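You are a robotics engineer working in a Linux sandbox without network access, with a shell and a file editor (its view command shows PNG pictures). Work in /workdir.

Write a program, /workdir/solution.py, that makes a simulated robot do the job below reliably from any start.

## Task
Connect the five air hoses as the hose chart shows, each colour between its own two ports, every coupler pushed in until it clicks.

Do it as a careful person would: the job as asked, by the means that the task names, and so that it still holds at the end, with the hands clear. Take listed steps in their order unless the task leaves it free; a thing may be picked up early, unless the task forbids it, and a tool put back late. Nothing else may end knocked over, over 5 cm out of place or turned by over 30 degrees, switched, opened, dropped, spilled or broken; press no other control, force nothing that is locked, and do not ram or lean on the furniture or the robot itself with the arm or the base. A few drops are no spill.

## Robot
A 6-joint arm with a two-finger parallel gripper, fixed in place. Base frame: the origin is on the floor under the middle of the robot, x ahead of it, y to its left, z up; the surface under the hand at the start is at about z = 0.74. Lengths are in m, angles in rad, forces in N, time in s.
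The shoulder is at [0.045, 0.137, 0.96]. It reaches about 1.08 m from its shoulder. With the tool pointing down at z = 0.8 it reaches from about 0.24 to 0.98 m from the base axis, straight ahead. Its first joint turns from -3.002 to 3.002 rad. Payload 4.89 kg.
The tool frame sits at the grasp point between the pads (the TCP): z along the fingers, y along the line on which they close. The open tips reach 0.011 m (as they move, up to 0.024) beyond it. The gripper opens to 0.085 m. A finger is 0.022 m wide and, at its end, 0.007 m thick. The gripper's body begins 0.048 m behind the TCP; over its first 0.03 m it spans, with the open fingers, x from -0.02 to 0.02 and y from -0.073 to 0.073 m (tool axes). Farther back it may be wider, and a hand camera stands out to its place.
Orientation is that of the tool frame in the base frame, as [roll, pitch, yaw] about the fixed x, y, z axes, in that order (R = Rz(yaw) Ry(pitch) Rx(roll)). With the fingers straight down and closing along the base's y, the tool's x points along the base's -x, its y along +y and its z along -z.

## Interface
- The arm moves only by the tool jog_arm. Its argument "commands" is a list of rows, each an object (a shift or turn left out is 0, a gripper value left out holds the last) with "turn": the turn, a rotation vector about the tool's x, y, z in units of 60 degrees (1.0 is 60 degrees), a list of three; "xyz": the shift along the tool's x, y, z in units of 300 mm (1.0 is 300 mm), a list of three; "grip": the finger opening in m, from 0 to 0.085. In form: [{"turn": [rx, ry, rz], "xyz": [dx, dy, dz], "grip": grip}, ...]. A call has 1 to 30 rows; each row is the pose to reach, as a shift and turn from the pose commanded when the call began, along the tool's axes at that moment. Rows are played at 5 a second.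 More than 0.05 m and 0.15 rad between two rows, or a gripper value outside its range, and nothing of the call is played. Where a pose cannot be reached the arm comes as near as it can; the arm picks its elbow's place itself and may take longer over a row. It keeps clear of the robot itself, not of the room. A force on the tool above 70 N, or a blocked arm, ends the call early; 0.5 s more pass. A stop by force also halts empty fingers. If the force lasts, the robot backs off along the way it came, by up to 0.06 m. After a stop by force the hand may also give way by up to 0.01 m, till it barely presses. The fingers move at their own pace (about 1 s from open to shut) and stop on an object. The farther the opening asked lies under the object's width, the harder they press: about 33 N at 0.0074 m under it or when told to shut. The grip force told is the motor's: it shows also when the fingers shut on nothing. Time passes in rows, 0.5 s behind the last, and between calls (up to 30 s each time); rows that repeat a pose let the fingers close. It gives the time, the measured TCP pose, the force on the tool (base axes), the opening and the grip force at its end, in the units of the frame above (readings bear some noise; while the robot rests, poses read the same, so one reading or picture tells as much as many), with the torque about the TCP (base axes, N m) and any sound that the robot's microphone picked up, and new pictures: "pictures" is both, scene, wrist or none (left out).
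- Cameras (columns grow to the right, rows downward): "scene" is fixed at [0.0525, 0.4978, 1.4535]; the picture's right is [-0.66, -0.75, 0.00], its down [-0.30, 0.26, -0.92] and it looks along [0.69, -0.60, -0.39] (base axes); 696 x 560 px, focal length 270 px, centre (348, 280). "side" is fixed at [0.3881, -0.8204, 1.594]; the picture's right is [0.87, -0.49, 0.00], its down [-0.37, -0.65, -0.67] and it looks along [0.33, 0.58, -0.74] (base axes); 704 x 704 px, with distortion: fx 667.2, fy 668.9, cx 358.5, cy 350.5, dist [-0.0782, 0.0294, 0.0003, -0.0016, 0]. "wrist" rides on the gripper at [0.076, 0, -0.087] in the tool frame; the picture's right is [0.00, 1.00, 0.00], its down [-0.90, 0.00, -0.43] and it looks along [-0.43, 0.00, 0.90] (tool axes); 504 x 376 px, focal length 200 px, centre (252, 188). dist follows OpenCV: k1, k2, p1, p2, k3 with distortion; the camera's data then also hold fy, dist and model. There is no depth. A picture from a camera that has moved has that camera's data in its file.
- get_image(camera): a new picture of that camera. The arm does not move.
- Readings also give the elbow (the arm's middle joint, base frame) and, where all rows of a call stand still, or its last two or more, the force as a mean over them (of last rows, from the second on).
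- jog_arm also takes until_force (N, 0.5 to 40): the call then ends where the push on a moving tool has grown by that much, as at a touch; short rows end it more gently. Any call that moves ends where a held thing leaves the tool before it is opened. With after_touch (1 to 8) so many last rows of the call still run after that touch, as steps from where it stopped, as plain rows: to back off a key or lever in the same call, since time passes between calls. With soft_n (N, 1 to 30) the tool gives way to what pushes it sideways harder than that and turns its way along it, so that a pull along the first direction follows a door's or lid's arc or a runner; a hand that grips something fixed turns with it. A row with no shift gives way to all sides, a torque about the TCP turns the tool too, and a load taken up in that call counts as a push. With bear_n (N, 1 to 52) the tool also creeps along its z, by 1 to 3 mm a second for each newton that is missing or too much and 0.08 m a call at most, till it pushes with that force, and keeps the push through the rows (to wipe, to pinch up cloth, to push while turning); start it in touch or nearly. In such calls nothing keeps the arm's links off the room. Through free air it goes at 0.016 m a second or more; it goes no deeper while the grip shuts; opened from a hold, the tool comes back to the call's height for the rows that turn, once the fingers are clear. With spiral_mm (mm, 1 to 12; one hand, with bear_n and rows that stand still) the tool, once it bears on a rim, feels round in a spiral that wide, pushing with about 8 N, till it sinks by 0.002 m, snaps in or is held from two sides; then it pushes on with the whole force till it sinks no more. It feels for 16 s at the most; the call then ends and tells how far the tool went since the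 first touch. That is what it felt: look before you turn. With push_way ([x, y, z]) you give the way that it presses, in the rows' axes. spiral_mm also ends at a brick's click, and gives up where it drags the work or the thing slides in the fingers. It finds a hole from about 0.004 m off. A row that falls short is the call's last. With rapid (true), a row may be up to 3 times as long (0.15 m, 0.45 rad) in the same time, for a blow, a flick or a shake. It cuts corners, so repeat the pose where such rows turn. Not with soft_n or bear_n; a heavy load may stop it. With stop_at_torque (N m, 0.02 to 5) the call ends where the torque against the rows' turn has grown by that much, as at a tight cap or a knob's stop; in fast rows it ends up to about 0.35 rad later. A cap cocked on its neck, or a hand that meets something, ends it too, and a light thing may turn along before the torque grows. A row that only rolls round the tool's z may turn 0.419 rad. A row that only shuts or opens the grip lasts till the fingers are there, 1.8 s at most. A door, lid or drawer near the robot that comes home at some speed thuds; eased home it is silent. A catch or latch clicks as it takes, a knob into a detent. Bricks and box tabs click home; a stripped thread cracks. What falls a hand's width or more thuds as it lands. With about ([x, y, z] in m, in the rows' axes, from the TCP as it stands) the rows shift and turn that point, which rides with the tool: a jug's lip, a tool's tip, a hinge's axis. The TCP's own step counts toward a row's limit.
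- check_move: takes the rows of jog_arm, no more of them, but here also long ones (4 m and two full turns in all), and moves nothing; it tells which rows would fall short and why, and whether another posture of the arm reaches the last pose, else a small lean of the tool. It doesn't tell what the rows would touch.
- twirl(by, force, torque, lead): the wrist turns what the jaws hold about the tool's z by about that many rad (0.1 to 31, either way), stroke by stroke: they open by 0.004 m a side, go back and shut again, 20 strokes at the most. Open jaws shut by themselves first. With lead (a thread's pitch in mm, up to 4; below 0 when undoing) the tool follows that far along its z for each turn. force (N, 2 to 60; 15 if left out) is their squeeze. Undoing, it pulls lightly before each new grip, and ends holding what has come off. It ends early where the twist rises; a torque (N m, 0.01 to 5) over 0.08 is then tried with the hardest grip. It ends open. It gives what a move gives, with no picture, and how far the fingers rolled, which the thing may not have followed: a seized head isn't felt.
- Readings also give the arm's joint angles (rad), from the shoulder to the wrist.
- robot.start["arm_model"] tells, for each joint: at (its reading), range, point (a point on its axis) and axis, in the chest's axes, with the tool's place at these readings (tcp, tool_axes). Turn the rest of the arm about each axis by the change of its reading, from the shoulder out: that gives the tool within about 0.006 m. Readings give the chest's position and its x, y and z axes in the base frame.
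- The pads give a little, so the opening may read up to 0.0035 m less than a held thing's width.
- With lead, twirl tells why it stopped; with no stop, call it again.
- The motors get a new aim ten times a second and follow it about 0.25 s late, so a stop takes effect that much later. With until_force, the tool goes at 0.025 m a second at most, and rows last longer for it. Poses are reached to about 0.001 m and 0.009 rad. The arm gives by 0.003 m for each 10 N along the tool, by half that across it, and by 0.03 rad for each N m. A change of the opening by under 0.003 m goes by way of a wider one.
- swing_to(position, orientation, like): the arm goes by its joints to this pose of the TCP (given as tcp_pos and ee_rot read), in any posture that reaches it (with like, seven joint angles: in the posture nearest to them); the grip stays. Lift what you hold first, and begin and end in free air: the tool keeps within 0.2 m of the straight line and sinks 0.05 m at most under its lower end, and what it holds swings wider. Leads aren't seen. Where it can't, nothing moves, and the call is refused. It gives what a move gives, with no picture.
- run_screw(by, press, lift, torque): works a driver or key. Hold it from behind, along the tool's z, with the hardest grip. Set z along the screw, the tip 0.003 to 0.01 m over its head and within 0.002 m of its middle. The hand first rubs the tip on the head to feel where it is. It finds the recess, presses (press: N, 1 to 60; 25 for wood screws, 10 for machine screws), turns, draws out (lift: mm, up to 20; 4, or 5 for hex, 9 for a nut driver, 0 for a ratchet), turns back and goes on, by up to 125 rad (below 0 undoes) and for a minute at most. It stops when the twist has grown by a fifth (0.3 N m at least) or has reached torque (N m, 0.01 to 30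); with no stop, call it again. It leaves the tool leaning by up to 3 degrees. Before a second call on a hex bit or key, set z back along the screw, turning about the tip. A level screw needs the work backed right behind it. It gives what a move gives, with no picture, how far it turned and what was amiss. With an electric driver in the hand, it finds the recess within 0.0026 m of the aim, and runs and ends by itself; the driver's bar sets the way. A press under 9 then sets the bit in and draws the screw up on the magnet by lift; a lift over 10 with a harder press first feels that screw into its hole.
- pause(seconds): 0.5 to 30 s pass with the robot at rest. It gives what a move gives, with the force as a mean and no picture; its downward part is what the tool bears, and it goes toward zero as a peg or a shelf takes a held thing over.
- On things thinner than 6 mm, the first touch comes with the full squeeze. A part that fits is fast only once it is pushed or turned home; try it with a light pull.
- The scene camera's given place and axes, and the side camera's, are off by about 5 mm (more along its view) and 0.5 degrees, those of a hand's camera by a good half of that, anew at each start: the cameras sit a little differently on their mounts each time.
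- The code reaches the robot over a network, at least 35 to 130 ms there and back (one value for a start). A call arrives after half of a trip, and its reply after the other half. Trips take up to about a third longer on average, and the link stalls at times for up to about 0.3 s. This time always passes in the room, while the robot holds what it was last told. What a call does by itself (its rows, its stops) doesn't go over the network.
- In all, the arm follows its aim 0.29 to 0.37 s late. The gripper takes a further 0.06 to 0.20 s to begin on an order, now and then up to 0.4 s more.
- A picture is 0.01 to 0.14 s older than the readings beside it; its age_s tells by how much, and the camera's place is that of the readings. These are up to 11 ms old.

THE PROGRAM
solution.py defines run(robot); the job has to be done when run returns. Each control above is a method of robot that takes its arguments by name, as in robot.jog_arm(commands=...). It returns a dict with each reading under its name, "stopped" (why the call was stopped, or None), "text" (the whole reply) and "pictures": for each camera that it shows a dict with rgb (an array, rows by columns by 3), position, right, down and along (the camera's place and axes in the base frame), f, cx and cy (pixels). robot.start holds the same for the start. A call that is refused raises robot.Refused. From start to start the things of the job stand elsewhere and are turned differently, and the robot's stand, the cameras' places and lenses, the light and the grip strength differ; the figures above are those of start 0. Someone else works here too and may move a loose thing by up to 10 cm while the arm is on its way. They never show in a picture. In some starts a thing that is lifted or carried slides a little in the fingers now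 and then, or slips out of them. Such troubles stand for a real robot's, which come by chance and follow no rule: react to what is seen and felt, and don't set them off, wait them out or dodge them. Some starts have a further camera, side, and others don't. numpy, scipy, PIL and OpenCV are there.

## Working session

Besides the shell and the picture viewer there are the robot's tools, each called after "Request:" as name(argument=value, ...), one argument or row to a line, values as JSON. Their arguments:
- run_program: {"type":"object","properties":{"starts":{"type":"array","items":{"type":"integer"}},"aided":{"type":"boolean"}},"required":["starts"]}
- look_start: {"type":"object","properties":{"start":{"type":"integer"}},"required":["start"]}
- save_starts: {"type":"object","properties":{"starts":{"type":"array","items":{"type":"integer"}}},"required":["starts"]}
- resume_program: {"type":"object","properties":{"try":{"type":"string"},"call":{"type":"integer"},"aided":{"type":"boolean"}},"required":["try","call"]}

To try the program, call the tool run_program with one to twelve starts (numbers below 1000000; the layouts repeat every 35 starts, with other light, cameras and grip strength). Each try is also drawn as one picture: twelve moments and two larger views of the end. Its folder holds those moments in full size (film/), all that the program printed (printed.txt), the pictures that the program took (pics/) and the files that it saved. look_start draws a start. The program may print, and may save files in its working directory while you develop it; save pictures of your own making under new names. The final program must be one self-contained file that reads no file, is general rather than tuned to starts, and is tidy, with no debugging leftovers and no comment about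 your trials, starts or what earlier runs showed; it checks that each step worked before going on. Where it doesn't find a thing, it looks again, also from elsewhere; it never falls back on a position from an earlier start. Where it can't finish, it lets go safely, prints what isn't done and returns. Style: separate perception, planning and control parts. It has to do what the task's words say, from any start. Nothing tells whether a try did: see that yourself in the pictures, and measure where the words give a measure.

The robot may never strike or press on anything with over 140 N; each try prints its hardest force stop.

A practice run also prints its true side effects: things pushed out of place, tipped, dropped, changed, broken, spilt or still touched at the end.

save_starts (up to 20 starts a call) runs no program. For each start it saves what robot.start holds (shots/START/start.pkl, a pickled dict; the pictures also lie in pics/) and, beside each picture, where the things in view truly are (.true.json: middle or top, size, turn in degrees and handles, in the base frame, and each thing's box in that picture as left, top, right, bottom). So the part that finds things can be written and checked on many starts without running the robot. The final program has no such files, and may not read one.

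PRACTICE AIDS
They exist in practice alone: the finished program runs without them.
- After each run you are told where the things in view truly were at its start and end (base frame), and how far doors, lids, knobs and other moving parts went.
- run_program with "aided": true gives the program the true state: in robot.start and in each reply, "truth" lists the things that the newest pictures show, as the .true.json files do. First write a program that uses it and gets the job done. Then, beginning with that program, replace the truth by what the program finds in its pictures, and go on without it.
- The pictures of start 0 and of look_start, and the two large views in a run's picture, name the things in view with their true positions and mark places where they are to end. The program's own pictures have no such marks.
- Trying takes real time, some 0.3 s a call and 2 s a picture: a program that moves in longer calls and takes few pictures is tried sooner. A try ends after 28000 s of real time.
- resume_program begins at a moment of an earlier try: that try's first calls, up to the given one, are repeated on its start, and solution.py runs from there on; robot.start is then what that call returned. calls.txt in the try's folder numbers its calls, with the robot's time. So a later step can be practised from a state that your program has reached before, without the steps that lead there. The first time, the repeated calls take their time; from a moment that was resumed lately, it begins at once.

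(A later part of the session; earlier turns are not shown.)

```bash
cd /workdir && ls && wc -l src/*.py dev_*.py
```

```text
boxes.py
build.sh
clouds.pkl
cr.py
d1.py
d2.py
d3.py
dev_e1.py
dev_e2.py
dev_e3.py
dev_e4.py
dev_log.py
dev_run.py
dev_survey.py
dl.py
ev.py
exp_lib.py
lay.pkl
lay.py
lines.pkl
mont.py
paths.pkl
pics
runs
sh.py
shots
show.py
sl.py
sol.py
solution.py
src
src_old
start0
surv.pkl
t.py
t10.py
t11.py
t12.py
t13.py
t14.py
t15.py
t2.py
t3.py
t4.py
t5.py
t6.py
t7.py
t8.py
t9.py
t_chart.py
t_find.py
t_rig.py
tr.py
v
   138 src/10_head.py
    26 src/15_hand.py
   183 src/20_view.py
    84 src/25_chart.py
    65 src/28_trace.py
   224 src/30_hose.py
    77 src/50_kin.py
    59 src/53_scene.py
   349 src/55_plan.py
    92 src/70_arm.py
   373 src/80_job.py
    97 dev_e1.py
    48 dev_e2.py
    12 dev_e3.py
    15 dev_e4.py
    19 dev_log.py
    94 dev_run.py
    25 dev_survey.py
  1980 total
```

```bash
cd /workdir && cat src/10_head.py src/15_hand.py src/50_kin.py src/53_scene.py
```

```text
"""Connect five air hoses to the ports that the hose chart names.

A coupler is gripped at a slant, so that the hand can stand it upright and push it into its
port from the side of the row. Everything is located with the wrist camera.
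"""
from collections import Counter, namedtuple
from functools import cached_property, lru_cache
from itertools import cycle, product
from operator import attrgetter

import cv2
import numpy as np
from scipy import ndimage
from scipy.optimize import least_squares, minimize
from scipy.sparse import csgraph
from scipy.spatial import cKDTree
from scipy.spatial.transform import Rotation

# ======================================================================================
# The parts (lengths in m)
# ======================================================================================

COLOURS = ("blue", "red", "yellow", "green", "black")
PORT_NAMES = ("KICKER A", "KICKER B", "AIR R", "VALVE P", "VALVE 1", "VALVE 2", "VALVE 3",
              "VALVE 4", "LIFT A", "LIFT B")
HOSE_LENGTH = {"blue": 0.26, "red": 0.37, "yellow": 0.54, "green": 0.32, "black": 0.35}
HOSE_RADIUS = 0.0025
NOMINAL_TABLE = 0.74

# The rig's own frame: u along the row from port KICKER A, v across it to the chart, w up.
PORT_HEIGHT = 0.0564
PORTS = np.array([(u, -0.0009 * (u == 0.220), PORT_HEIGHT) for u in
                  (0.0, 0.110, 0.220, 0.288, 0.324, 0.360, 0.396, 0.432, 0.505, 0.615)])
TABLE_TOP = np.array([(-0.36, 1.01), (-0.255, 0.51), (-0.01, 0.0)])
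KNOB_TOP = np.array([0.171, -0.001, 0.072])
RIG_BOXES = 1e-3 * np.array([
    (-14, 124, -28, 15, 0, 48), (-18, 128, -39, 27, 0, 4), (-48, -14, -14, 2, 17, 35),
    (25, 85, -37, -28, 0, 20), (491, 629, -28, 15, 0, 48), (487, 633, -39, 27, 0, 4),
    (629, 663, -14, 2, 17, 35), (530, 590, -37, -28, 0, 20), (145, 238, -30, 15, 0, 48),
    (155, 187, -17, 15, 48, 73), (154, 188, -42, -30, 8, 42), (271, 449, -32, 15, 0, 48),
    (273, 447, 15, 42, 0, 44), (261, 459, -34, 42, 0, 15),
] + [(u - 7, u + 7, -7, 7, 48, 56) for u in 1e3 * PORTS[:, 0]]).reshape(-1, 3, 2)

# A coupler, measured back from the tip of its nipple.
NIPPLE_END, BODY_FLAT_END, BODY_END, NUT_END = 0.011, 0.0355, 0.039, 0.0445
NIPPLE_RADIUS, BODY_RADIUS, NUT_RADIUS = 0.0033, 0.0075, 0.0043
GRIP_AT = 0.025
SEATED_DEPTH = 0.011

UP = np.array([0.0, 0.0, 1.0])
FINGERS_DOWN = np.diag([-1.0, 1.0, -1.0])

Pose = namedtuple("Pose", "p R")
Coupler = namedtuple("Coupler", "colour tip axis score")


def unit(v):
    return v / (np.linalg.norm(v, axis=-1, keepdims=True) + 1e-12)


def turn(vector):
    return Rotation.from_rotvec(vector).as_matrix()


def turn_vector(matrix):
    return Rotation.from_matrix(matrix).as_rotvec()


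def across(axis, hint=UP):
    """The unit vector at right angles to the axis that is nearest to the hint."""
    side = hint - axis * (axis @ hint)
    return unit(side if np.linalg.norm(side) > 1e-3 else np.cross(axis, [0.0, 1.0, 0.1]))


def behind_tip(coupler, distance):
    return coupler.tip - np.multiply.outer(distance, coupler.axis)


def apart(one, other):
    return np.linalg.norm(behind_tip(one, GRIP_AT) - behind_tip(other, GRIP_AT))


def in_tool(pose, coupler):
    return coupler._replace(tip=pose.R.T @ (coupler.tip - pose.p), axis=pose.R.T @ coupler.axis)


def in_base(pose, held):
    return held._replace(tip=pose.p + pose.R @ held.tip, axis=pose.R @ held.axis)


def moved(pose, way):
    return Pose(pose.p + way, pose.R)


def box_distance(points, boxes):
    """Signed distance from points to the nearest of some axis-aligned boxes."""
    nearest = np.full(points.shape[:-1], np.inf)
    for box in boxes:
        gap = np.maximum(box[:, 0] - points, points - box[:, 1])
        outside = np.linalg.norm(np.maximum(gap, 0), axis=-1)
        nearest = np.minimum(nearest, outside + np.minimum(gap.max(axis=-1), 0))
    return nearest


class Rig:
    """Where the row of cylinders and valves stands."""

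    def __init__(self, origin, yaw):
        self.origin, self.yaw = np.array(origin, float), yaw
        self.axes = turn(UP * yaw)
        self.along, self.back = self.axes[:, 0], self.axes[:, 1]
        self.table = self.origin[2]
        self.ports = self.to_base(PORTS)

    def to_base(self, points):
        return self.origin + np.asarray(points) @ self.axes.T

    def to_rig(self, points):
        return (points - self.origin) @ self.axes

    def distance(self, points):
        local = self.to_rig(points)
        distance = box_distance(local, [np.c_[RIG_BOXES[..., 0].min(axis=0), RIG_BOXES[..., 1].max(axis=0)]])
        near = distance < 0.06
        distance[near] = box_distance(local[near], RIG_BOXES)
        return distance

    def first_hit(self, eye, rays, boxes=RIG_BOXES):
        """How many of its lengths each ray runs before it meets the rig."""
        start, rays = self.to_rig(eye), (rays @ self.axes + 1e-9).astype(np.float32)
        nearest = np.full(rays.shape[:-1], np.inf, np.float32)
        for box in boxes:
            a, b = (box[:, 0] - start).astype(np.float32) / rays, (box[:, 1] - start).astype(np.float32) / rays
            enter, leave = np.minimum(a, b).max(axis=-1), np.maximum(a, b).min(axis=-1)
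            nearest = np.where((enter < leave) & (enter > 0), np.minimum(nearest, enter), nearest)
        return nearest


def finger_lean(opening):
    return np.arcsin((opening / 2 - 0.0057) / 0.0575)


def finger_reach(opening):
    return 0.0575 * np.cos(finger_lean(opening)) - 0.0333


@lru_cache(None)
def hand_balls(opening):
    """The gripper and its camera as balls (x, y, z, radius) in the tool frame."""
    half, tip, fold = opening / 2, finger_reach(opening), 0.7 - finger_lean(opening)
    knuckle, heel = (half + 0.0075, tip - 0.0445), (half + 0.0275, tip - 0.049)
    elbow = (0.0326 + 0.0317 * np.cos(fold - 0.117), -0.0835 + 0.0317 * np.sin(fold - 0.117))
    finger = [(x, y, tip - z, 0) for x in (-0.011, -0.004, 0.004, 0.011) for y in (half, half + 0.0077)
              for z in (0, 0.005, 0.011, 0.018, 0.027, 0.037)]
    for start, end, width in (((half + 0.007, tip - 0.024), heel, 0.005), (heel, elbow, 0.0075),
                              (knuckle, (0.0132, -0.0775), 0.0135), (elbow, (0.0306, -0.0835), 0.006)):
        finger += [(x, y, z, 0.006) for y, z in np.linspace(start, end, 6) for x in (-width, width)]
    body = [(x, y, -0.078, 0.02) for x in (-0.012, 0.012) for y in (-0.018, 0, 0.018)]
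    body += [(0, 0, -z, 0.04) for z in (0.11, 0.14, 0.17, 0.2)]
    body += [(0.081, 0, -0.098, 0.018), (0.062, 0, -0.108, 0.008), (0.047, 0, -0.117, 0.008),
             (-0.043, 0, -0.09, 0.02), (-0.043, 0, -0.112, 0.02)]
    return np.concatenate([finger, np.array(finger) * [1, -1, 1, 1], body])


# ======================================================================================
# Planning
# ======================================================================================

class Kinematics:
    """The arm's posture (elbow up, wrist outward) for a pose of the tool."""

    def __init__(self, start):
        model = start["arm_model"]
        points, axes = np.array(model["point"]), np.array(model["axis"])

        def in_plane(v):
            return np.linalg.norm(v - axes[1] * (v @ axes[1]))

        self.shoulder = np.array(start["chest position"]) + points[0]
        self.upper_arm, self.forearm = in_plane(points[3] - points[1]), in_plane(points[4] - points[3])
        self.offset = (points[5] - points[0]) @ axes[1]
        self.wrist = abs((points[6] - points[5]) @ axes[5])
        self.hand = (np.array(model["tcp"]) - points[5]) @ axes[6]
        self.spin_limit = model["range"][6][1] - 0.08

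    def angles(self, pose):
        """The arm's heading and the hand's pitch, side lean and spin."""
        x, y, _ = pose.p - self.hand * pose.R[:, 2] - self.shoulder
        heading = np.arctan2(y, x) - np.arcsin(min(1.0, self.offset / np.hypot(x, y)))
        m = turn(-UP * heading) @ pose.R @ FINGERS_DOWN
        return np.array([heading, np.arctan2(m[0, 2], m[2, 2]), -np.arcsin(np.clip(m[1, 2], -1, 1)),
                         np.arctan2(m[1, 0], m[1, 1])])

    def joints(self, pose):
        """The elbow, the forearm's end, the wrist's bend and its centre; None out of reach."""
        heading, pitch, lean, spin = self.angles(pose)
        if abs(spin) > self.spin_limit or abs(lean) > 1.2 or not -1.6 < pitch < 1.0:
            return None
        ahead, left, _ = turn(UP * heading).T
        centre = pose.p - self.hand * pose.R[:, 2]
        bend = centre + self.wrist * unit(np.cross(left, pose.R[:, 2]))
        end = bend - self.offset * left
        span = np.linalg.norm(end - self.shoulder)
        if not 0.165 < span < self.upper_arm + self.forearm - 0.012 or centre[0] < self.shoulder[0] + 0.19:
            return None
        way = (end - self.shoulder) / span
        along = (span ** 2 + self.upper_arm ** 2 - self.forearm ** 2) / (2 * span)
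        elbow = self.shoulder + way * along + np.cross(way, left) * np.sqrt(self.upper_arm ** 2 - along ** 2)
        return elbow, end, bend, centre

    def reaches(self, pose):
        return self.joints(pose) is not None

    def along(self, waypoints, step=0.02):
        return [pose for first, last in zip(waypoints, waypoints[1:]) for pose in self.between(first, last, step)]

    def between(self, start, goal, step=0.04, turn_step=0.13):
        """Poses from start (left out) to goal that turn the wrist within its limits."""
        first, last = self.angles(start), self.angles(goal)
        count = max(1, int(np.ceil(np.linalg.norm(goal.p - start.p) / step)))
        while True:
            shares = np.linspace(0, 1, count + 1)[:, None]
            angles = first + (last - first) * shares
            turns = Rotation.from_euler("Z", angles[:, :1]) * Rotation.from_euler("YXZ", angles[:, 1:])
            largest = (turns[:-1].inv() * turns[1:]).magnitude().max()
            if largest <= turn_step:
                break
            count = max(count + 1, int(count * largest / turn_step))
        places = start.p + (goal.p - start.p) * shares
        return [Pose(p, R @ FINGERS_DOWN) for p, R in zip(places[1:], turns.as_matrix()[1:])]


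def aim_camera(camera_in_tool, eye, target, heading=0.0, lift=0.3):
    """The tool pose that puts the camera at eye, with the target above the fingers in the picture."""
    level = turn(UP * heading) @ FINGERS_DOWN @ camera_in_tool.R
    sight, wanted = level @ np.array([0, -np.sin(lift), np.cos(lift)]), unit(target - eye)
    swing = unit(np.cross(sight, wanted)) * np.arccos(np.clip(sight @ wanted, -1, 1))
    R = turn(swing) @ level @ camera_in_tool.R.T
    return Pose(eye - R @ camera_in_tool.p, R)


class Scene:
    """What is known of the table: the solid things, the hoses and which ports are taken."""

    def __init__(self, rig, chart, wiring):
        self.rig, self.chart, self.wiring = rig, chart, wiring
        self.seated, self.clouds = set(), {colour: np.zeros((0, 3)) for colour in COLOURS}

    def ends_in(self, colour):
        return [port for port in self.wiring[colour] if port in self.seated]

    def ends_out(self, colour):
        return [port for port in self.wiring[colour] if port not in self.seated]

    def seated_coupler(self, colour, port, lift=0.0):
        return Coupler(colour, self.rig.ports[port] + (lift - SEATED_DEPTH) * UP, -UP, 1.0)

    def nut(self, port):
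        return self.rig.ports[port] + (NUT_END - SEATED_DEPTH) * UP

    def is_behind_row(self, points):
        return np.median(self.rig.to_rig(points)[..., 1]) > -0.02

    def is_parked(self, points):
        return self.rig.to_rig(points)[..., 0].min() < -0.15

    def is_caught(self, line):
        """Whether a lying hose runs under a corner of the chart."""
        return self.chart.distance(line).min() < 0.012 and ((line - self.chart.foot) @ self.chart.back).max() > 0.012

    def distance(self, points):
        """The distance to the nearest solid thing."""
        posts = [PORTS[port][:, None] + [[-0.008, 0.008], [-0.008, 0.008], [0, 0.033]] for port in self.seated]
        return np.min([self.rig.distance(points), self.chart.distance(points),
                       box_distance(self.rig.to_rig(points), posts)], axis=0)

    def wall_distance(self, points):
        """The distance to the room that hoses rising from their ports may take up."""
        walls = [PORTS[port][:, None] + [[-0.015, 0.015], [-0.015, 0.015], [0, 0.08]] for port in self.seated]
        for colour in COLOURS:
            if not self.ends_out(colour):
                (first, last), length = PORTS[list(self.wiring[colour]), 0], HOSE_LENGTH[colour]
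                rise = np.sqrt(max(2 * (length / np.pi) ** 2 - (last - first) ** 2 / 4, 0))
                sway = 0.015 + 0.7 * max(length - 0.4, 0)
                walls.append(np.array([(first - 0.025, last + 0.025), (-sway, sway + 0.06), (0.06, 0.115 + rise)]))
        return np.minimum(box_distance(self.rig.to_rig(points), walls), 1.0)

    def half_arch(self, port, spot):
        """About where a hose runs from its seated end down to a spot on the table."""
        share = np.linspace(0, 1, 80)[:, None]
        rise = 0.07 * np.sin(np.pi * share) * (1 - share / 2)
        return self.nut(port) + (spot - self.nut(port)) * share ** 1.5 + rise * UP

    def hoses(self, without=None):
        """A search tree of the points of all unfinished hoses but one."""
        parts = [self.clouds[colour] for colour in COLOURS if colour != without and self.ends_out(colour)]
        points = np.concatenate([np.full((1, 3), 9.0)] + parts)
        return cKDTree(points[self.rig.distance(points) > 0.008])
```

```bash
cd /workdir && cat src/55_plan.py
```

```text
Grasp = namedtuple("Grasp", "cost coupler pose opening way_in")
Lay = namedtuple("Lay", "cost port out spot")
Tow = namedtuple("Tow", "cost colour point pose path")
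Gaps = namedtuple("Gaps", "solid wall hose")

TRAVEL_OPENING, HOLD_OPENING, RELEASE_OPENING, TOW_OPENING = 0.028, 0.015, 0.024, 0.018
SLANTS = np.radians([50, 60, 40, 32])

# In the rig's frame: the line in front of the row from which ports are approached, the lane behind
# the row, and for hoses fetched from there, where the leading end is put and which way it points.
FRONT, LANE, ROW_END = 0.105, 0.11, -0.2
LAY_LINES = (FRONT, 0.135, 0.165)
PARKING = (((-0.2, -0.09), (0, -1)), ((-0.24, 0.06), (-1, 0)), ((-0.23, 0.135), (-1, 0)))

# Eye and target in the rig's frame, and the hand's heading.
CALIBRATION_VIEWS = (((0.11, -0.04, 0.22), (0.11, 0, 0.056), 0.0), ((0.25, 0, 0.22), (0.33, 0, 0.056), -1.5),
                     ((0.36, -0.13, 0.16), (0.36, 0, 0.056), 0.0), ((0.53, -0.03, 0.22), (0.53, 0, 0.056), 0.0),
                     ((0.44, 0, 0.22), (0.36, 0, 0.056), 1.3))
CHART_VIEWS = [((u, v, w), (0.125 + u / 2, 0.32, 0.13))
               for u, v, w in ((0.25, -0.1, 0.4), (0.1, -0.02, 0.36), (0.42, -0.02, 0.36), (0.25, 0.03, 0.33))]

by_cost = attrgetter("cost")


def grip_pose(coupler, side, slant, depth):
    """The tool pose that comes at the coupler from the side, at a slant, and leaves its nipple free.

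    The pads' deepest corner passes the coupler's axis by depth.
    """
    axis = coupler.axis
    z, x = np.cos(slant) * axis - np.sin(slant) * side, np.sin(slant) * axis + np.cos(slant) * side
    corner = behind_tip(coupler, 0.0095 + 0.022 * np.sin(slant)) - depth * side
    return Pose(corner - finger_reach(HOLD_OPENING) * z + 0.011 * x, np.array([x, np.cross(z, x), z]).T)


def usual_hold(colour):
    """A coupler's pose in the tool frame under the best grip."""
    coupler = Coupler(colour, np.zeros(3), -UP, 1.0)
    return in_tool(grip_pose(coupler, across(UP), SLANTS[0], 0.009), coupler)


def upright_pose(held, tip, side, tilt=np.zeros(3)):
    """The tool pose that stands the held coupler at tip, with the hand to that side."""
    hand_side = across(held.axis, np.array([0.0, 0.0, -1.0]))
    frame = np.array([held.axis, hand_side, np.cross(held.axis, hand_side)])
    R = turn(tilt) @ np.array([-UP, side, np.cross(-UP, side)]).T @ frame
    return Pose(tip - R @ held.tip, R)


def pinch_pose(point, way, pitch, roll):
    """The tool pose with the finger tips at the point's level, either side of a hose that runs that way."""
    R = np.array([way, np.cross(-UP, way), -UP]).T @ turn([0, pitch, 0]) @ turn([roll, 0, 0])
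    corner = np.array([-0.011 * np.sign(pitch), 0, finger_reach(TOW_OPENING)])
    return Pose(point - R @ corner + abs(roll) * (TOW_OPENING / 2 + 0.0077) * UP, R)


def finger_tips(pose, opening):
    balls = hand_balls(opening)
    return pose.p + balls[balls[:, 3] == 0, :3] @ pose.R.T


class Planner:
    """Finds poses and ways for the hand that keep clear of the scene."""

    def __init__(self, kinematics, camera_in_tool, scene):
        self.kinematics, self.camera_in_tool, self.scene = kinematics, camera_in_tool, scene

    # ---- Free ways -------------------------------------------------------------------

    def room(self, poses, opening, hoses, held=None):
        """For each pose, the gaps to anything solid (-1 out of reach), to standing and to lying hoses."""
        balls = hand_balls(opening)
        if held is not None:
            balls = np.r_[balls, np.c_[behind_tip(held, [0.003, 0.008, 0.018, 0.03]), [0.003, 0.003, 0.008, 0.008]]]
        joints = [self.kinematics.joints(pose) for pose in poses]
        gaps = np.full((3, len(poses)), -1.0)
        able = [i for i, found in enumerate(joints) if found is not None]
        if able:
            elbow, end, bend, centre = np.array([joints[i] for i in able]).transpose(1, 0, 2)
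            links = np.stack([centre, bend, (bend + end) / 2, end, 0.75 * end + 0.25 * elbow], axis=1)
            points = np.concatenate([[poses[i].p + balls[:, :3] @ poses[i].R.T for i in able], links], axis=1)
            distances = np.array([np.minimum(self.scene.distance(points), points[..., 2] - self.scene.rig.table + 0.002),
                                  self.scene.wall_distance(points), hoses.query(points, distance_upper_bound=0.08)[0]])
            gaps[:, able] = (distances - np.r_[balls[:, 3], [0.055] * links.shape[1]]).min(axis=2)
        return Gaps(*gaps)

    def route(self, start, goal, opening, held=None, allowed=None):
        """The waypoints of the best way from start to goal, or None."""
        (along, back, _), hoses = self.scene.rig.axes.T, self.scene.hoses(held and held.colour)
        end_gaps = np.clip(self.room([start, goal], opening, hoses, held)[:2], [[-0.003], [-0.2]], 0.02)

        def exits(pose):
            steps = [0.05 * UP, 0.12 * UP, 0.2 * UP, 0.3 * UP, -0.08 * pose.R[:, 2], -0.16 * pose.R[:, 2],
                     0.04 * UP - 0.06 * back, 0.12 * UP - 0.12 * back, 0.28 * UP - 0.12 * back,
                     0.06 * UP - 0.1 * along, 0.06 * UP + 0.1 * along, 0.25 * UP - 0.12 * along]
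            return [pose] + [moved(pose, step) for step in steps]

        @lru_cache(None)
        def leg(i, j):
            if i == j:
                return 0.0
            poses = self.kinematics.between(stops[i], stops[j], 0.012)
            gaps = self.room(poses, opening, hoses, held)
            away = np.linalg.norm([pose.p for pose in poses] - np.array([start.p, goal.p])[:, None], axis=2)
            margins = np.minimum(0.02, (end_gaps[..., None] - 0.002 + [[[0.12]], [[0.3]]] * away).min(axis=1))
            blocked = np.any(gaps[:2] < margins, axis=0) & ((away[0] > 0.05) | self.kinematics.reaches(start))
            if blocked.any() or (allowed and not all(map(allowed, poses))):
                return np.inf
            return length(i, j) + 3 * np.clip(0.015 - gaps.hose, 0, 0.04).sum()

        def length(i, j):
            return np.linalg.norm(stops[i].p - stops[j].p)

        stops = exits(start) + exits(goal)
        last = len(stops) // 2
        best_cost, best = np.inf, None
        for least, i, j in sorted((length(0, i) + length(i, j) + length(j, last), i, j)
                                  for i in range(last) for j in range(last, len(stops))):
            if least > best_cost - 0.02:
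                break
            cost = leg(0, i) + leg(j, last)
            if cost + length(i, j) < best_cost and cost + leg(i, j) < best_cost:
                best_cost, best = cost + leg(i, j), [stops[k] for k in (i, j) if k not in (0, last)] + [goal]
        return best

    # ---- Places to look from ---------------------------------------------------------

    def first_clear(self, poses):
        gaps = np.min(self.room(poses, TRAVEL_OPENING, self.scene.hoses()), axis=0)
        return next((pose for pose, gap in zip(poses, gaps) if gap > 0.02), None)

    def view_pose(self, eye, target):
        """A clear pose that looks at the target from eye, or from as near to it as it can; or None."""
        inward = unit((self.kinematics.shoulder - eye) * [1, 1, 0])
        return self.first_clear([aim_camera(self.camera_in_tool, eye + pull * inward, target)
                                 for pull in sorted(np.arange(-0.2, 0.4, 0.02), key=abs)])

    def survey_views(self, shift):
        """Poses high over the table that between them show all of it."""
        rig, columns = self.scene.rig, shift + np.array([-0.06, 0.28, 0.62])
        return [self.view_pose(rig.to_base((u, v, 0.43)), rig.to_base((u, aim, 0)))
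                for v, aim, order in ((-0.2, -0.06, -1), (0.14, 0.04, 1)) for u in columns[::order]]

    def views_round(self, target, distance, count, twist):
        """Clear poses that see the target from well-spread sides."""
        ways = [UP] + [turn(UP * (around + twist)) @ [np.sin(lean), 0, np.cos(lean)]
                       for lean in (0.35, 0.62) for around in np.arange(12) * np.pi / 6]
        options = [(way, reach, heading) for way in ways for reach in (distance, distance + 0.08, distance + 0.16)
                   if self.scene.rig.first_hit(target + reach * way, -way[None])[0] > reach - 0.012
                   for heading in (0.0, -1.2, 1.2)]
        poses = [aim_camera(self.camera_in_tool, target + reach * way, target, heading)
                 for way, reach, heading in options]
        gaps = np.min(self.room(poses, TRAVEL_OPENING, self.scene.hoses()), axis=0)
        options = [(way, 2.5 * reach + 0.1 * abs(heading), pose)
                   for (way, reach, heading), pose, gap in zip(options, poses, gaps) if gap > 0.02]
        chosen = []
        while options and len(chosen) < count:
            others = np.array([way for way, _, _ in chosen] or [UP])
            chosen.append(max(options, key=lambda e: np.linalg.norm(others - e[0], axis=1).min() - e[1]))
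        chosen.sort(key=lambda e: np.arctan2(e[0][1], -e[0][0]))
        return [pose for _, _, pose in chosen]

    def port_views(self):
        """Low poses in front of the row that show the couplers in the ports from the side."""
        rig = self.scene.rig
        offsets = [turn(UP * around) @ [0, -np.cos(rise), np.sin(rise)] * reach for rise, reach, around
                   in product((0.35, 0.55, 0.75, 1.0), (0.22, 0.28, 0.35), (0, 0.45, -0.45, 0.8, -0.8))]
        return [self.first_clear([aim_camera(self.camera_in_tool, rig.to_base(target + offset), rig.to_base(target))
                                  for offset in offsets])
                for target in np.array([(u, 0, 0.075) for u in (0.04, 0.22, 0.39, 0.57)])]

    # ---- Gripping a coupler ----------------------------------------------------------

    def grasps(self, coupler):
        """The ways to grip a coupler so that it can be plugged, the best first."""
        hoses, rated = self.scene.hoses(coupler.colour), []
        for grasp in sorted(self._grips_over_table(coupler), key=by_cost):
            if rated and grasp.cost > min(other.cost for other in rated) + 0.15:
                break
            way_in = [moved(grasp.pose, step * grasp.way_in) for step in (0, 0.006, 0.015, 0.028, 0.045)]
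            gaps = self.room(way_in, grasp.opening, hoses)
            if gaps.solid.min() < 0.0015 or gaps.wall.min() < -0.008:
                continue
            shut, tips = self.room(way_in[:3], HOLD_OPENING, hoses), finger_tips(grasp.pose, grasp.opening)
            if shut.solid.min() > 0.001:
                pinch = min(hoses.query(tips)[0].min(), shut.hose[0] if shut.hose[0] > 0 else 1)
                cost = (grasp.cost + 60 * max(0.008 - self.scene.distance(tips).min(), 0)
                        + 20 * max(0.01 - gaps.wall.min(), 0)
                        + 500 * max(0.004 - pinch, 0) + 4 * np.clip(0.008 - gaps.hose, 0, 0.04).sum())
                rated.append(grasp._replace(cost=cost))
        return sorted(rated, key=by_cost)

    def _grips_over_table(self, coupler):
        rolls = np.radians(np.r_[-180:-20:10, -20:20:4, 20:180:10])
        for roll, slant, opening in product(rolls, SLANTS, (TRAVEL_OPENING, 0.022)):
            side = turn(coupler.axis * roll) @ across(coupler.axis)
            pose, balls = grip_pose(coupler, side, slant, 0.0), hand_balls(opening)
            spare = (pose.p[2] + balls[:, :3] @ pose.R[2] - balls[:, 3]).min() - self.scene.rig.table - 0.0012
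            depth = min(0.009, spare / max(side[2], 0.01))
            if depth >= 0.0035 and pose.R[2, 2] < -0.3:
                cost = (0.5 * abs(slant - SLANTS[0]) + 0.3 * abs(pose.R[2, 1]) + 40 * (TRAVEL_OPENING - opening)
                        + 200 * max(0.006 - depth, 0) + 20 * (0.009 - depth))
                for way_in in (across(pose.R[:, 1]), -pose.R[:, 2]):
                    yield Grasp(cost, coupler, moved(pose, -depth * side), opening, way_in)

    # ---- Towing a lying hose ---------------------------------------------------------

    def tow(self, colour, line, costs, path_of):
        """The best pinch on the line whose path (by index and pose) is clear, or None."""
        hoses, options = self.scene.hoses(colour), []
        for index in np.flatnonzero(np.isfinite(costs[12:-12]))[::2] + 12:
            point, way = np.r_[line[index, :2], self.scene.rig.table], unit(line[index - 3] - line[index + 3])
            tips = finger_tips(pinch_pose(point, way, 0, 0), TOW_OPENING)
            cost = (costs[index] + 150 * max(0.009 - hoses.query(tips)[0].min(), 0)
                    + 50 * max(0.012 - self.scene.distance(tips).min(), 0))
            options += [(cost + 0.5 * abs(pitch) + 4 * abs(roll) + 0.02 * (sign < 0), index, point, sign * way, pitch, roll)
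                        for sign, pitch, roll in product((1, -1), (0, 0.25, -0.25, 0.5, -0.5), (0, 0.08, -0.08))]
        for cost, index, point, way, pitch, roll in sorted(options, key=lambda option: option[0]):
            pose = pinch_pose(point, way, pitch, roll)
            if np.min(self.room([pose, moved(pose, 0.05 * UP)], TOW_OPENING, hoses)[:2]) > 0.0015:
                path = path_of(index, pose)
                if np.min(self.room(self.kinematics.along([pose] + path), TOW_OPENING, hoses)[:2]) > 0.002:
                    return Tow(cost, colour, point, pose, path)
        return None

    def lead(self, colour, line, stops):
        """A tow that leads the end at which the line begins through stops: places and ways in the rig's frame."""
        rig, stubs = self.scene.rig, LINE_STEP * np.arange(len(line))

        def path_of(index, pose):
            lift, heading = (0.03 + 0.6 * stubs[index]) * UP, unit(line[0] - line[index])
            path = [moved(pose, lift)]
            for place, way in stops:
                way = rig.axes[:, :2] @ way
                swing = turn(UP * np.arctan2(np.cross(heading, way)[2], heading @ way))
                end = rig.to_base((*place, HOSE_RADIUS))
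                path.append(Pose(end + swing @ (pose.p - line[0]) + lift, swing @ pose.R))
            return path + [moved(path[-1], 0.005 * UP - lift)]

        return self.tow(colour, line, np.where(stubs < 0.6 * stubs[-1], 5 * stubs, np.inf), path_of)

    def fetch(self, colour, line, parking):
        """A tow along the lane behind the row and out past its end."""
        line = min(line, line[::-1], key=lambda way: self.scene.rig.to_rig(way[0])[0])
        u = self.scene.rig.to_rig(line[0])[0]
        lane = [((place, LANE), (-1, 0)) for place in (u - 0.06, ROW_END + 0.02) if ROW_END < place < u]
        return self.lead(colour, line, lane + [parking])

    def spread(self, colour, line):
        """A tow that brings one end to open table in front of the row."""
        rig, hoses, tows = self.scene.rig, self.scene.hoses(colour), []
        for way in (line, line[::-1]):
            u, sign = rig.to_rig(way[0])[0], np.sign((way[0] - way[-1]) @ rig.along)
            places = [(np.clip(u + sign * on, -0.25, 0.8), v) for on in (0.04, 0.1) for v in (-0.14, -0.1, -0.18)]
            place = max(places, key=lambda place: min(hoses.query(rig.to_base((*place, 0)))[0], 0.05))
            tows.append(self.lead(colour, way, [(place, (sign, 0))]))
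        return min(filter(None, tows), key=by_cost, default=None)

    def free_from_chart(self, colour, line):
        """A low tow along the chart's foot to past its corner, and then away from it."""
        chart = self.scene.chart
        caught = line[chart.distance(line).argmin()]
        outward = chart.right * np.sign((caught - chart.foot) @ chart.right)

        def path_of(index, pose):
            slide = outward * (chart.HALF_WIDTH + 0.04 - (line[index] - chart.foot) @ outward)
            steps = [0.003 * UP, -0.015 * chart.back, slide, -0.07 * self.scene.rig.back]
            return [moved(pose, way) for way in np.cumsum(steps, axis=0)]

        in_front = (chart.foot - line) @ chart.back > 0.018
        return self.tow(colour, line, np.where(in_front, 10 * np.linalg.norm(line - caught, axis=1), np.inf), path_of)

    # ---- Bringing a coupler to its port ----------------------------------------------

    def lay_at(self, colour, port, out):
        """The cost and place of laying a hose from a port along the front of the row, so far out."""
        rig, other = self.scene.rig, sum(self.scene.wiring[colour]) - port
        onward = rig.along * np.sign(other - port)
        spot = rig.to_base((PORTS[port, 0], -out, 0.003)) + 0.85 * HOSE_LENGTH[colour] * onward
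        near = self.scene.hoses(colour).query([spot, spot - 0.025 * onward])[0].min()
        hemmed = self.scene.wall_distance(spot - 0.08 * onward + 0.15 * UP)
        under_arch = self.scene.wall_distance(self.scene.nut(other) + 0.1 * UP) < 0
        cost = 15 * max(0.035 - near, 0) + 3 * (out - FRONT) + 6 * max(0.12 - hemmed, 0) + 0.3 * under_arch
        return Lay(cost, port, out, spot)

    def lay(self, coupler):
        """For a hose's first coupler: its port, chosen so that the hose trails toward the other."""
        first, last = self.scene.wiring[coupler.colour]
        heading = coupler.axis @ self.scene.rig.along
        ports = [port for port, sign in ((last, -1), (first, 1)) if sign * heading < 0.75]
        return min((self.lay_at(coupler.colour, port, out) for port in ports for out in LAY_LINES), key=by_cost)

    def above_port(self, held, port, height):
        """The pose with the held coupler upright so high over the port, the hand where it has most room."""
        rig, hoses = self.scene.rig, self.scene.hoses(held.colour)
        headings = np.radians([0, -10, 10, -20, 20])
        seats = [upright_pose(held, rig.ports[port] - SEATED_DEPTH * UP, turn(UP * heading) @ -rig.back)
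                 for heading in headings]
        gaps = self.room(seats, RELEASE_OPENING, hoses).solid
        seat = seats[np.argmax(np.minimum(gaps, 0.003) - 0.004 * np.abs(headings))]
        return moved(seat, (SEATED_DEPTH + height) * UP)

    def from_best_side(self, held, port, path_of):
        """The path (by the side the hand is on) that leads on to the port with the least out of reach."""
        scene, above, best = self.scene, self.above_port(held, port, 0.014), (np.inf, None)
        away = UP * np.sign(2 * port - sum(scene.wiring[held.colour]))
        for heading in (0, 0.3, 0.6, -0.3, 0.9, -0.6, 1.2, -0.9):
            path = path_of(turn(away * heading) @ -scene.rig.back)
            misses = sum(not self.kinematics.reaches(pose) for pose in path[:1] + self.kinematics.along(path + [above]))
            best = min(best, (misses, path), key=lambda option: option[0])
            if misses == 0:
                break
        return best[1]

    def before_port(self, held, port):
        """The pose from which the held coupler is brought in under the standing hoses."""
        tip = self.scene.rig.ports[port] + 0.025 * UP - FRONT * self.scene.rig.back
        return self.from_best_side(held, port, lambda side: [upright_pose(held, tip, side)])[0]

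    def laying(self, held, lay, start):
        """Waypoints up from start till the hose hangs over its spot, and from there down to before the port."""
        rig, length = self.scene.rig, HOSE_LENGTH[held.colour]
        last = rig.ports[lay.port] + 0.025 * UP - lay.out * rig.back
        onward = rig.along * np.sign((lay.spot - last) @ rig.along)
        first = lay.spot - 0.115 * onward + (length - 0.055) * UP
        u, v, _ = rig.to_rig(in_base(start, held).tip)
        places = [(u, v)]
        if self.scene.is_behind_row(start.p) or u < 0:
            places += [(min(u, ROW_END), v), (min(u, ROW_END), -lay.out)]
        tips = [rig.to_base((*place, length + 0.04)) for place in places] + [first + 0.09 * UP]
        tips += [last + (first - last) * [1 - np.sin(angle), 1 - np.sin(angle), np.cos(angle)]
                 for angle in np.linspace(0, np.pi / 2, 7)]
        leans = 0.7 * np.r_[np.ones(len(places) + 3), 0.9, 0.7, 0.4, 0.15, 0]
        path = self.from_best_side(held, lay.port, lambda side: [
            upright_pose(held, tip, side, lean * np.cross(UP, onward)) for tip, lean in zip(tips, leans)])
        return [list(filter(self.kinematics.reaches, part)) for part in (path[:-7], path[-7:])]

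    def on_leash(self, held, start):
        """A test of poses: the held end stays near its hose's seated end, and in front of the row."""
        scene = self.scene
        anchor = scene.nut(scene.ends_in(held.colour)[0])

        def stretch(pose):
            return np.linalg.norm(behind_tip(in_base(pose, held), NUT_END) - anchor)

        longest = max(0.88 * HOSE_LENGTH[held.colour], stretch(start) + 0.012)
        return lambda pose: stretch(pose) < longest and not scene.is_behind_row(in_base(pose, held).tip)
```

```bash
cd /workdir && cat src/70_arm.py; cat dev_log.py dev_run.py
```

```text
# ======================================================================================
# Control
# ======================================================================================

COMPLIANCE = 0.00042


class Arm:
    """Moves the tool along lists of poses and keeps the newest readings."""

    def __init__(self, robot):
        self.robot, self.kinematics, self.mount = robot, Kinematics(robot.start), Mount()
        self.clicks = 0
        self._note(robot.start)
        given = View(robot.start["pictures"]["wrist"], self.pose, self.opening, self.mount).given
        self.camera_in_tool = Pose(self.pose.R.T @ (given.p - self.pose.p), self.pose.R.T @ given.R)

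    def _note(self, reply):
        self.pose = Pose(np.array(reply["tcp_pos"]), Rotation.from_euler("xyz", reply["ee_rot"]).as_matrix())
        self.opening = reply["opening"]
        self.force = np.array(reply.get("mean force", reply["wrist_force"]))
        self.stopped = reply["stopped"]
        self.clicks += any(word in str(reply.get("heard", "")) for word in ("snap", "click"))

    def follow(self, poses, grip=None, **options):
        """Plays the poses; False if the arm was stopped on the way."""
        for first in range(0, len(poses), 30):
            p, R = self.pose
            rows = [{"xyz": (R.T @ (pose.p - p) / 0.3).tolist(),
                     "turn": (turn_vector(R.T @ pose.R) / (np.pi / 3)).tolist()}
                    for pose in poses[first:first + 30]]
            if grip is not None:
                rows = [dict(row, grip=float(grip)) for row in rows]
            self._note(self.robot.jog_arm(commands=rows, **options))
            if self.stopped:
                return False
        return True

    def move(self, *goals, step=0.04, grip=None, **options):
        poses = [self.pose]
        for goal in goals:
            poses += self.kinematics.between(poses[-1], goal, step)
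        return self.follow(poses[1:], grip, **options)

    def shift(self, way, **options):
        return self.move(moved(self.pose, way), **options)

    def reach(self, goal):
        """Moves to a pose near by and corrects what is left."""
        for _ in range(3):
            self.move(goal, step=0.012)
            if np.linalg.norm(self.pose.p - goal.p) < 0.0004:
                break

    def ease(self):
        """Gives way to the force on the tool until it hardly presses."""
        for _ in range(3):
            self.rest(0.5)
            if np.linalg.norm(self.force) < 2.0:
                break
            self.shift(self.force * COMPLIANCE)

    def feel_in(self):
        """Bears down and feels round for a hole, then pushes on."""
        self.follow([self.pose] * 3, bear_n=25, spiral_mm=5, push_way=(self.pose.R.T @ -UP).tolist())

    def is_held_down(self):
        """Whether a light pull meets resistance at once; afterwards it pushes home again."""
        self.ease()
        low = self.pose.p[2]
        for _ in range(4):
            self.shift(0.001 * UP)
            self.rest(0.5)
            if self.force[2] < -2.5:
                break
        holds = self.force[2] < -2.5 and self.pose.p[2] - low < 0.003
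        self.shift(-0.008 * UP, step=0.002, until_force=10)
        self.ease()
        return holds

    def rest(self, seconds):
        self._note(self.robot.pause(seconds=seconds))

    def set_grip(self, width):
        self.follow([self.pose] * 4, width)

    def look(self):
        self.rest(0.5)
        picture = self.robot.get_image(camera="wrist")["pictures"]["wrist"]
        return View(picture, self.pose, self.opening, self.mount)




import pickle as _pk
class Spy:
    def __init__(s, robot):
        s.robot=robot; s.start=robot.start; s.Refused=robot.Refused; s.log=[]; s.last={k:v for k,v in robot.start.items() if k!='pictures'}; s.tag=''; s.n=0
    def __getattr__(s, name):
        def call(**kw):
            r=getattr(s.robot,name)(**kw); s.n+=1
            if 'tcp_pos' in r: s.last={k:v for k,v in r.items() if k!='pictures'}
            if r.get('pictures'):
                e=dict(s.last); e.update(pictures=r['pictures'],truth=r.get('truth'),tag=s.tag,call=s.n); s.log.append(e)
            return r
        return call
    def save(s):
        for e in s.log:
            for p in e['pictures'].values():
                if 'rgb' in p and p['rgb'].ndim==3: p['png']=cv2.imencode('.png',p['rgb'])[1]; p.pop('rgb')
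        _pk.dump({'start':{k:v for k,v in s.start.items() if k!='pictures'},'log':s.log},open('log.pkl','wb'))

np.set_printoptions(suppress=True)
import time as _t, traceback as _tb, sys as _sys
def _f(x):
    if isinstance(x,Coupler): return f'C({x.colour} {_f(_R(x.tip)*1e3,)} {np.round(_D(x.axis),2)} {x.score:.2f})'
    if isinstance(x,Grasp): return f'G({x.cost:.2f} w{x.opening} z{np.round(_D(x.pose.R[:,2]),2)} yz{x.pose.R[2,1]:.2f})'
    if isinstance(x,Lay): return f'L({x.cost:.2f} p{x.port} {_f(_R(x.spot)*1e3)})'
    if isinstance(x,Tow): return f'T({x.cost:.2f} {_f(_R(x.point)*1e3)} z{x.pose.R[2,2]:.2f} to {_f(x.path[-1])})'
    if isinstance(x,Pose): return f'P({_f(_R(x.p)*1e3)})'
    if isinstance(x,View): return 'V'
    if isinstance(x,np.ndarray): return str(np.round(x,1 if np.abs(x).max(initial=0)>3 else 4)+0) if x.size<7 else f'arr{x.shape}'
    if isinstance(x,(list,tuple)): return '['+' '.join(map(_f,x[:4]))+(f' ..{len(x)}' if len(x)>4 else '')+']'
    if isinstance(x,float): return f'{x:.4f}'
    return str(x)[:90]
_J={}; _MAXSB=6; _MAXT=2000
def _R(p): return _J['job'].scene.rig.to_rig(p) if _J['job'].scene and np.linalg.norm(p)>0.2 else p
def _D(p): return p@_J['job'].scene.rig.axes if _J['job'].scene else p
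def _log(*a): print(_J['spy'].n,f"{_J['spy'].last.get('t',0):.0f}",*a,file=_J['F'],flush=True)
def _trace(owner,name,args=True,result=True,before=None,after=None):
    g=owner[name] if isinstance(owner,dict) else getattr(owner,name)
    def w(*a,**k):
        b=a if isinstance(owner,dict) else a[1:]
        if before: before(name,*b)
        t=_t.process_time()
        try: r=g(*a,**k)
        finally:
            if after: after(name,*b)
        dt=_t.process_time()-t
        if args or result: _log(name,_f(b) if args else '','->',_f(r) if result else '',f'{dt:.0f}s' if dt>2 else '')
        return r
    if isinstance(owner,dict): owner[name]=w
    else: setattr(owner,name,w)
def _tc(T,col):
    H=[t for t in T if t['name']==col+' hose']; out=[]
    for t in T:
        if t['name']==col+' coupler' and H:
            c=np.array(t['centre']); e=min(H[0]['corners'],key=lambda e:np.linalg.norm(c-e)); a=unit(c-e); out.append(Coupler(col,c+a*0.0195,a,1))
    return out
def _tag(name,*a): _J['spy'].tag=name
def _side(name,*a):
    s=_J['spy']; s.tag=name
    if 'side' in s.start['pictures']: s.get_image(camera='side')
def _state(name,*a):
    A=_J['job'].arm; _log('   ',name,_f(a),_f(A.pose),'F',np.round(_D(A.force),1),'open',A.opening,'clicks',A.clicks,(A.stopped or '')[:60])
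_run=run
def run(robot):
    spy=_J['spy']=Spy(robot); _J['F']=open('log.txt','w'); t0=_t.time()
    init=Job.__init__
    def new(self,r): _J['job']=self; init(self,r)
    Job.__init__=new
    G=globals()
    for n in ('survey','check_chart','pick','check_seats'): _trace(Job,n,False,False,_tag)
    _trace(Job,'inspect',before=_tag); _trace(Job,'free_couplers',False); _trace(Job,'check_hold',False,False,before=_tag)
    _trace(Job,'tow',False,False,before=lambda n,*a:(_tag(n),_log('TOW',_f(a))),after=_side)
    _trace(Job,'lay_down',False,False,before=lambda n,*a:_log('LAY',_f(a)),after=_side)
    _trace(Job,'plug',False,False,before=lambda n,*a:_log('PLUG',_J['job'].held.colour,a[0],_f(_J['job'].held)),after=_side)
    _trace(Job,'grip_in_port'); _trace(Arm,'is_held_down',False)
    for n in ('fit_held','match','hose_offset'): _trace(G,n,False)
    _trace(G,'seat_match'); _trace(G,'centre_line',False,False)
    cl=G['centre_line']
    def centre(p):
        L=cl(p); _log('line',None if L is None else (len(L)*5,*(_R(L[[0,-1]])[:,:2]*1e3).round().astype(int).tolist())); return L
    G['centre_line']=centre
    for n in ('shift','set_grip','feel_in'): _trace(Arm,n,False,False,after=_state)
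    _trace(Job,'carry',False,False,after=lambda n,*a:(_state(n),len(a)>2 and _side(n)))
    gr=Planner.grasps
    def grasps(self,c):
        r=gr(self,c); _log('grasps',_f(c),_f(r[:1])); return r
    Planner.grasps=grasps
    ro=Planner.route
    def route(self,*a,**k):
        r=ro(self,*a,**k)
        if r is None or len(a)>3: _log('route',_f(a[:2]),_f(r))
        return r
    Planner.route=route
    fo=Arm.follow
    def follow(self,*a,**k):
        r=fo(self,*a,**k)
        if 'bear_n' in k or (self.stopped and k.get('until_force',12)==12): _log('FOLLOW','SPIRAL' if 'bear_n' in k else k,' | '.join(l for l in spy.last['text'].split('\n') if not l.startswith(('t:','tcp','ee_','joint','elbow','chest','wrist_t','grasp')))[:330])
        return r
    Arm.follow=follow
    rec=Job.recover; _J['sb']=0
    def recover(self):
        _log('SETBACK',_sys.exc_info()[1]); _side('setback'); rec(self); _J['sb']+=1
        if _J['sb']>=_MAXSB or spy.last['t']>_MAXT: raise KeyboardInterrupt
    Job.recover=recover
    if 'patch' in G: G['patch']()
    try: _run(spy)
    except KeyboardInterrupt: print('ABORT')
    except Exception: _log(_tb.format_exc()); print('CRASH')
    finally:
        _side('end'); _log('real',_t.time()-t0); sc=_J['job'].scene
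        if sc: _pk.dump((sc.rig.origin,sc.rig.yaw,_J['job'].arm.mount.shift,_J['job'].arm.mount.twist),open('cal.pkl','wb')); _pk.dump((sc.chart.foot,sc.chart.yaw),open('chart.pkl','wb'))
        spy.save()
```

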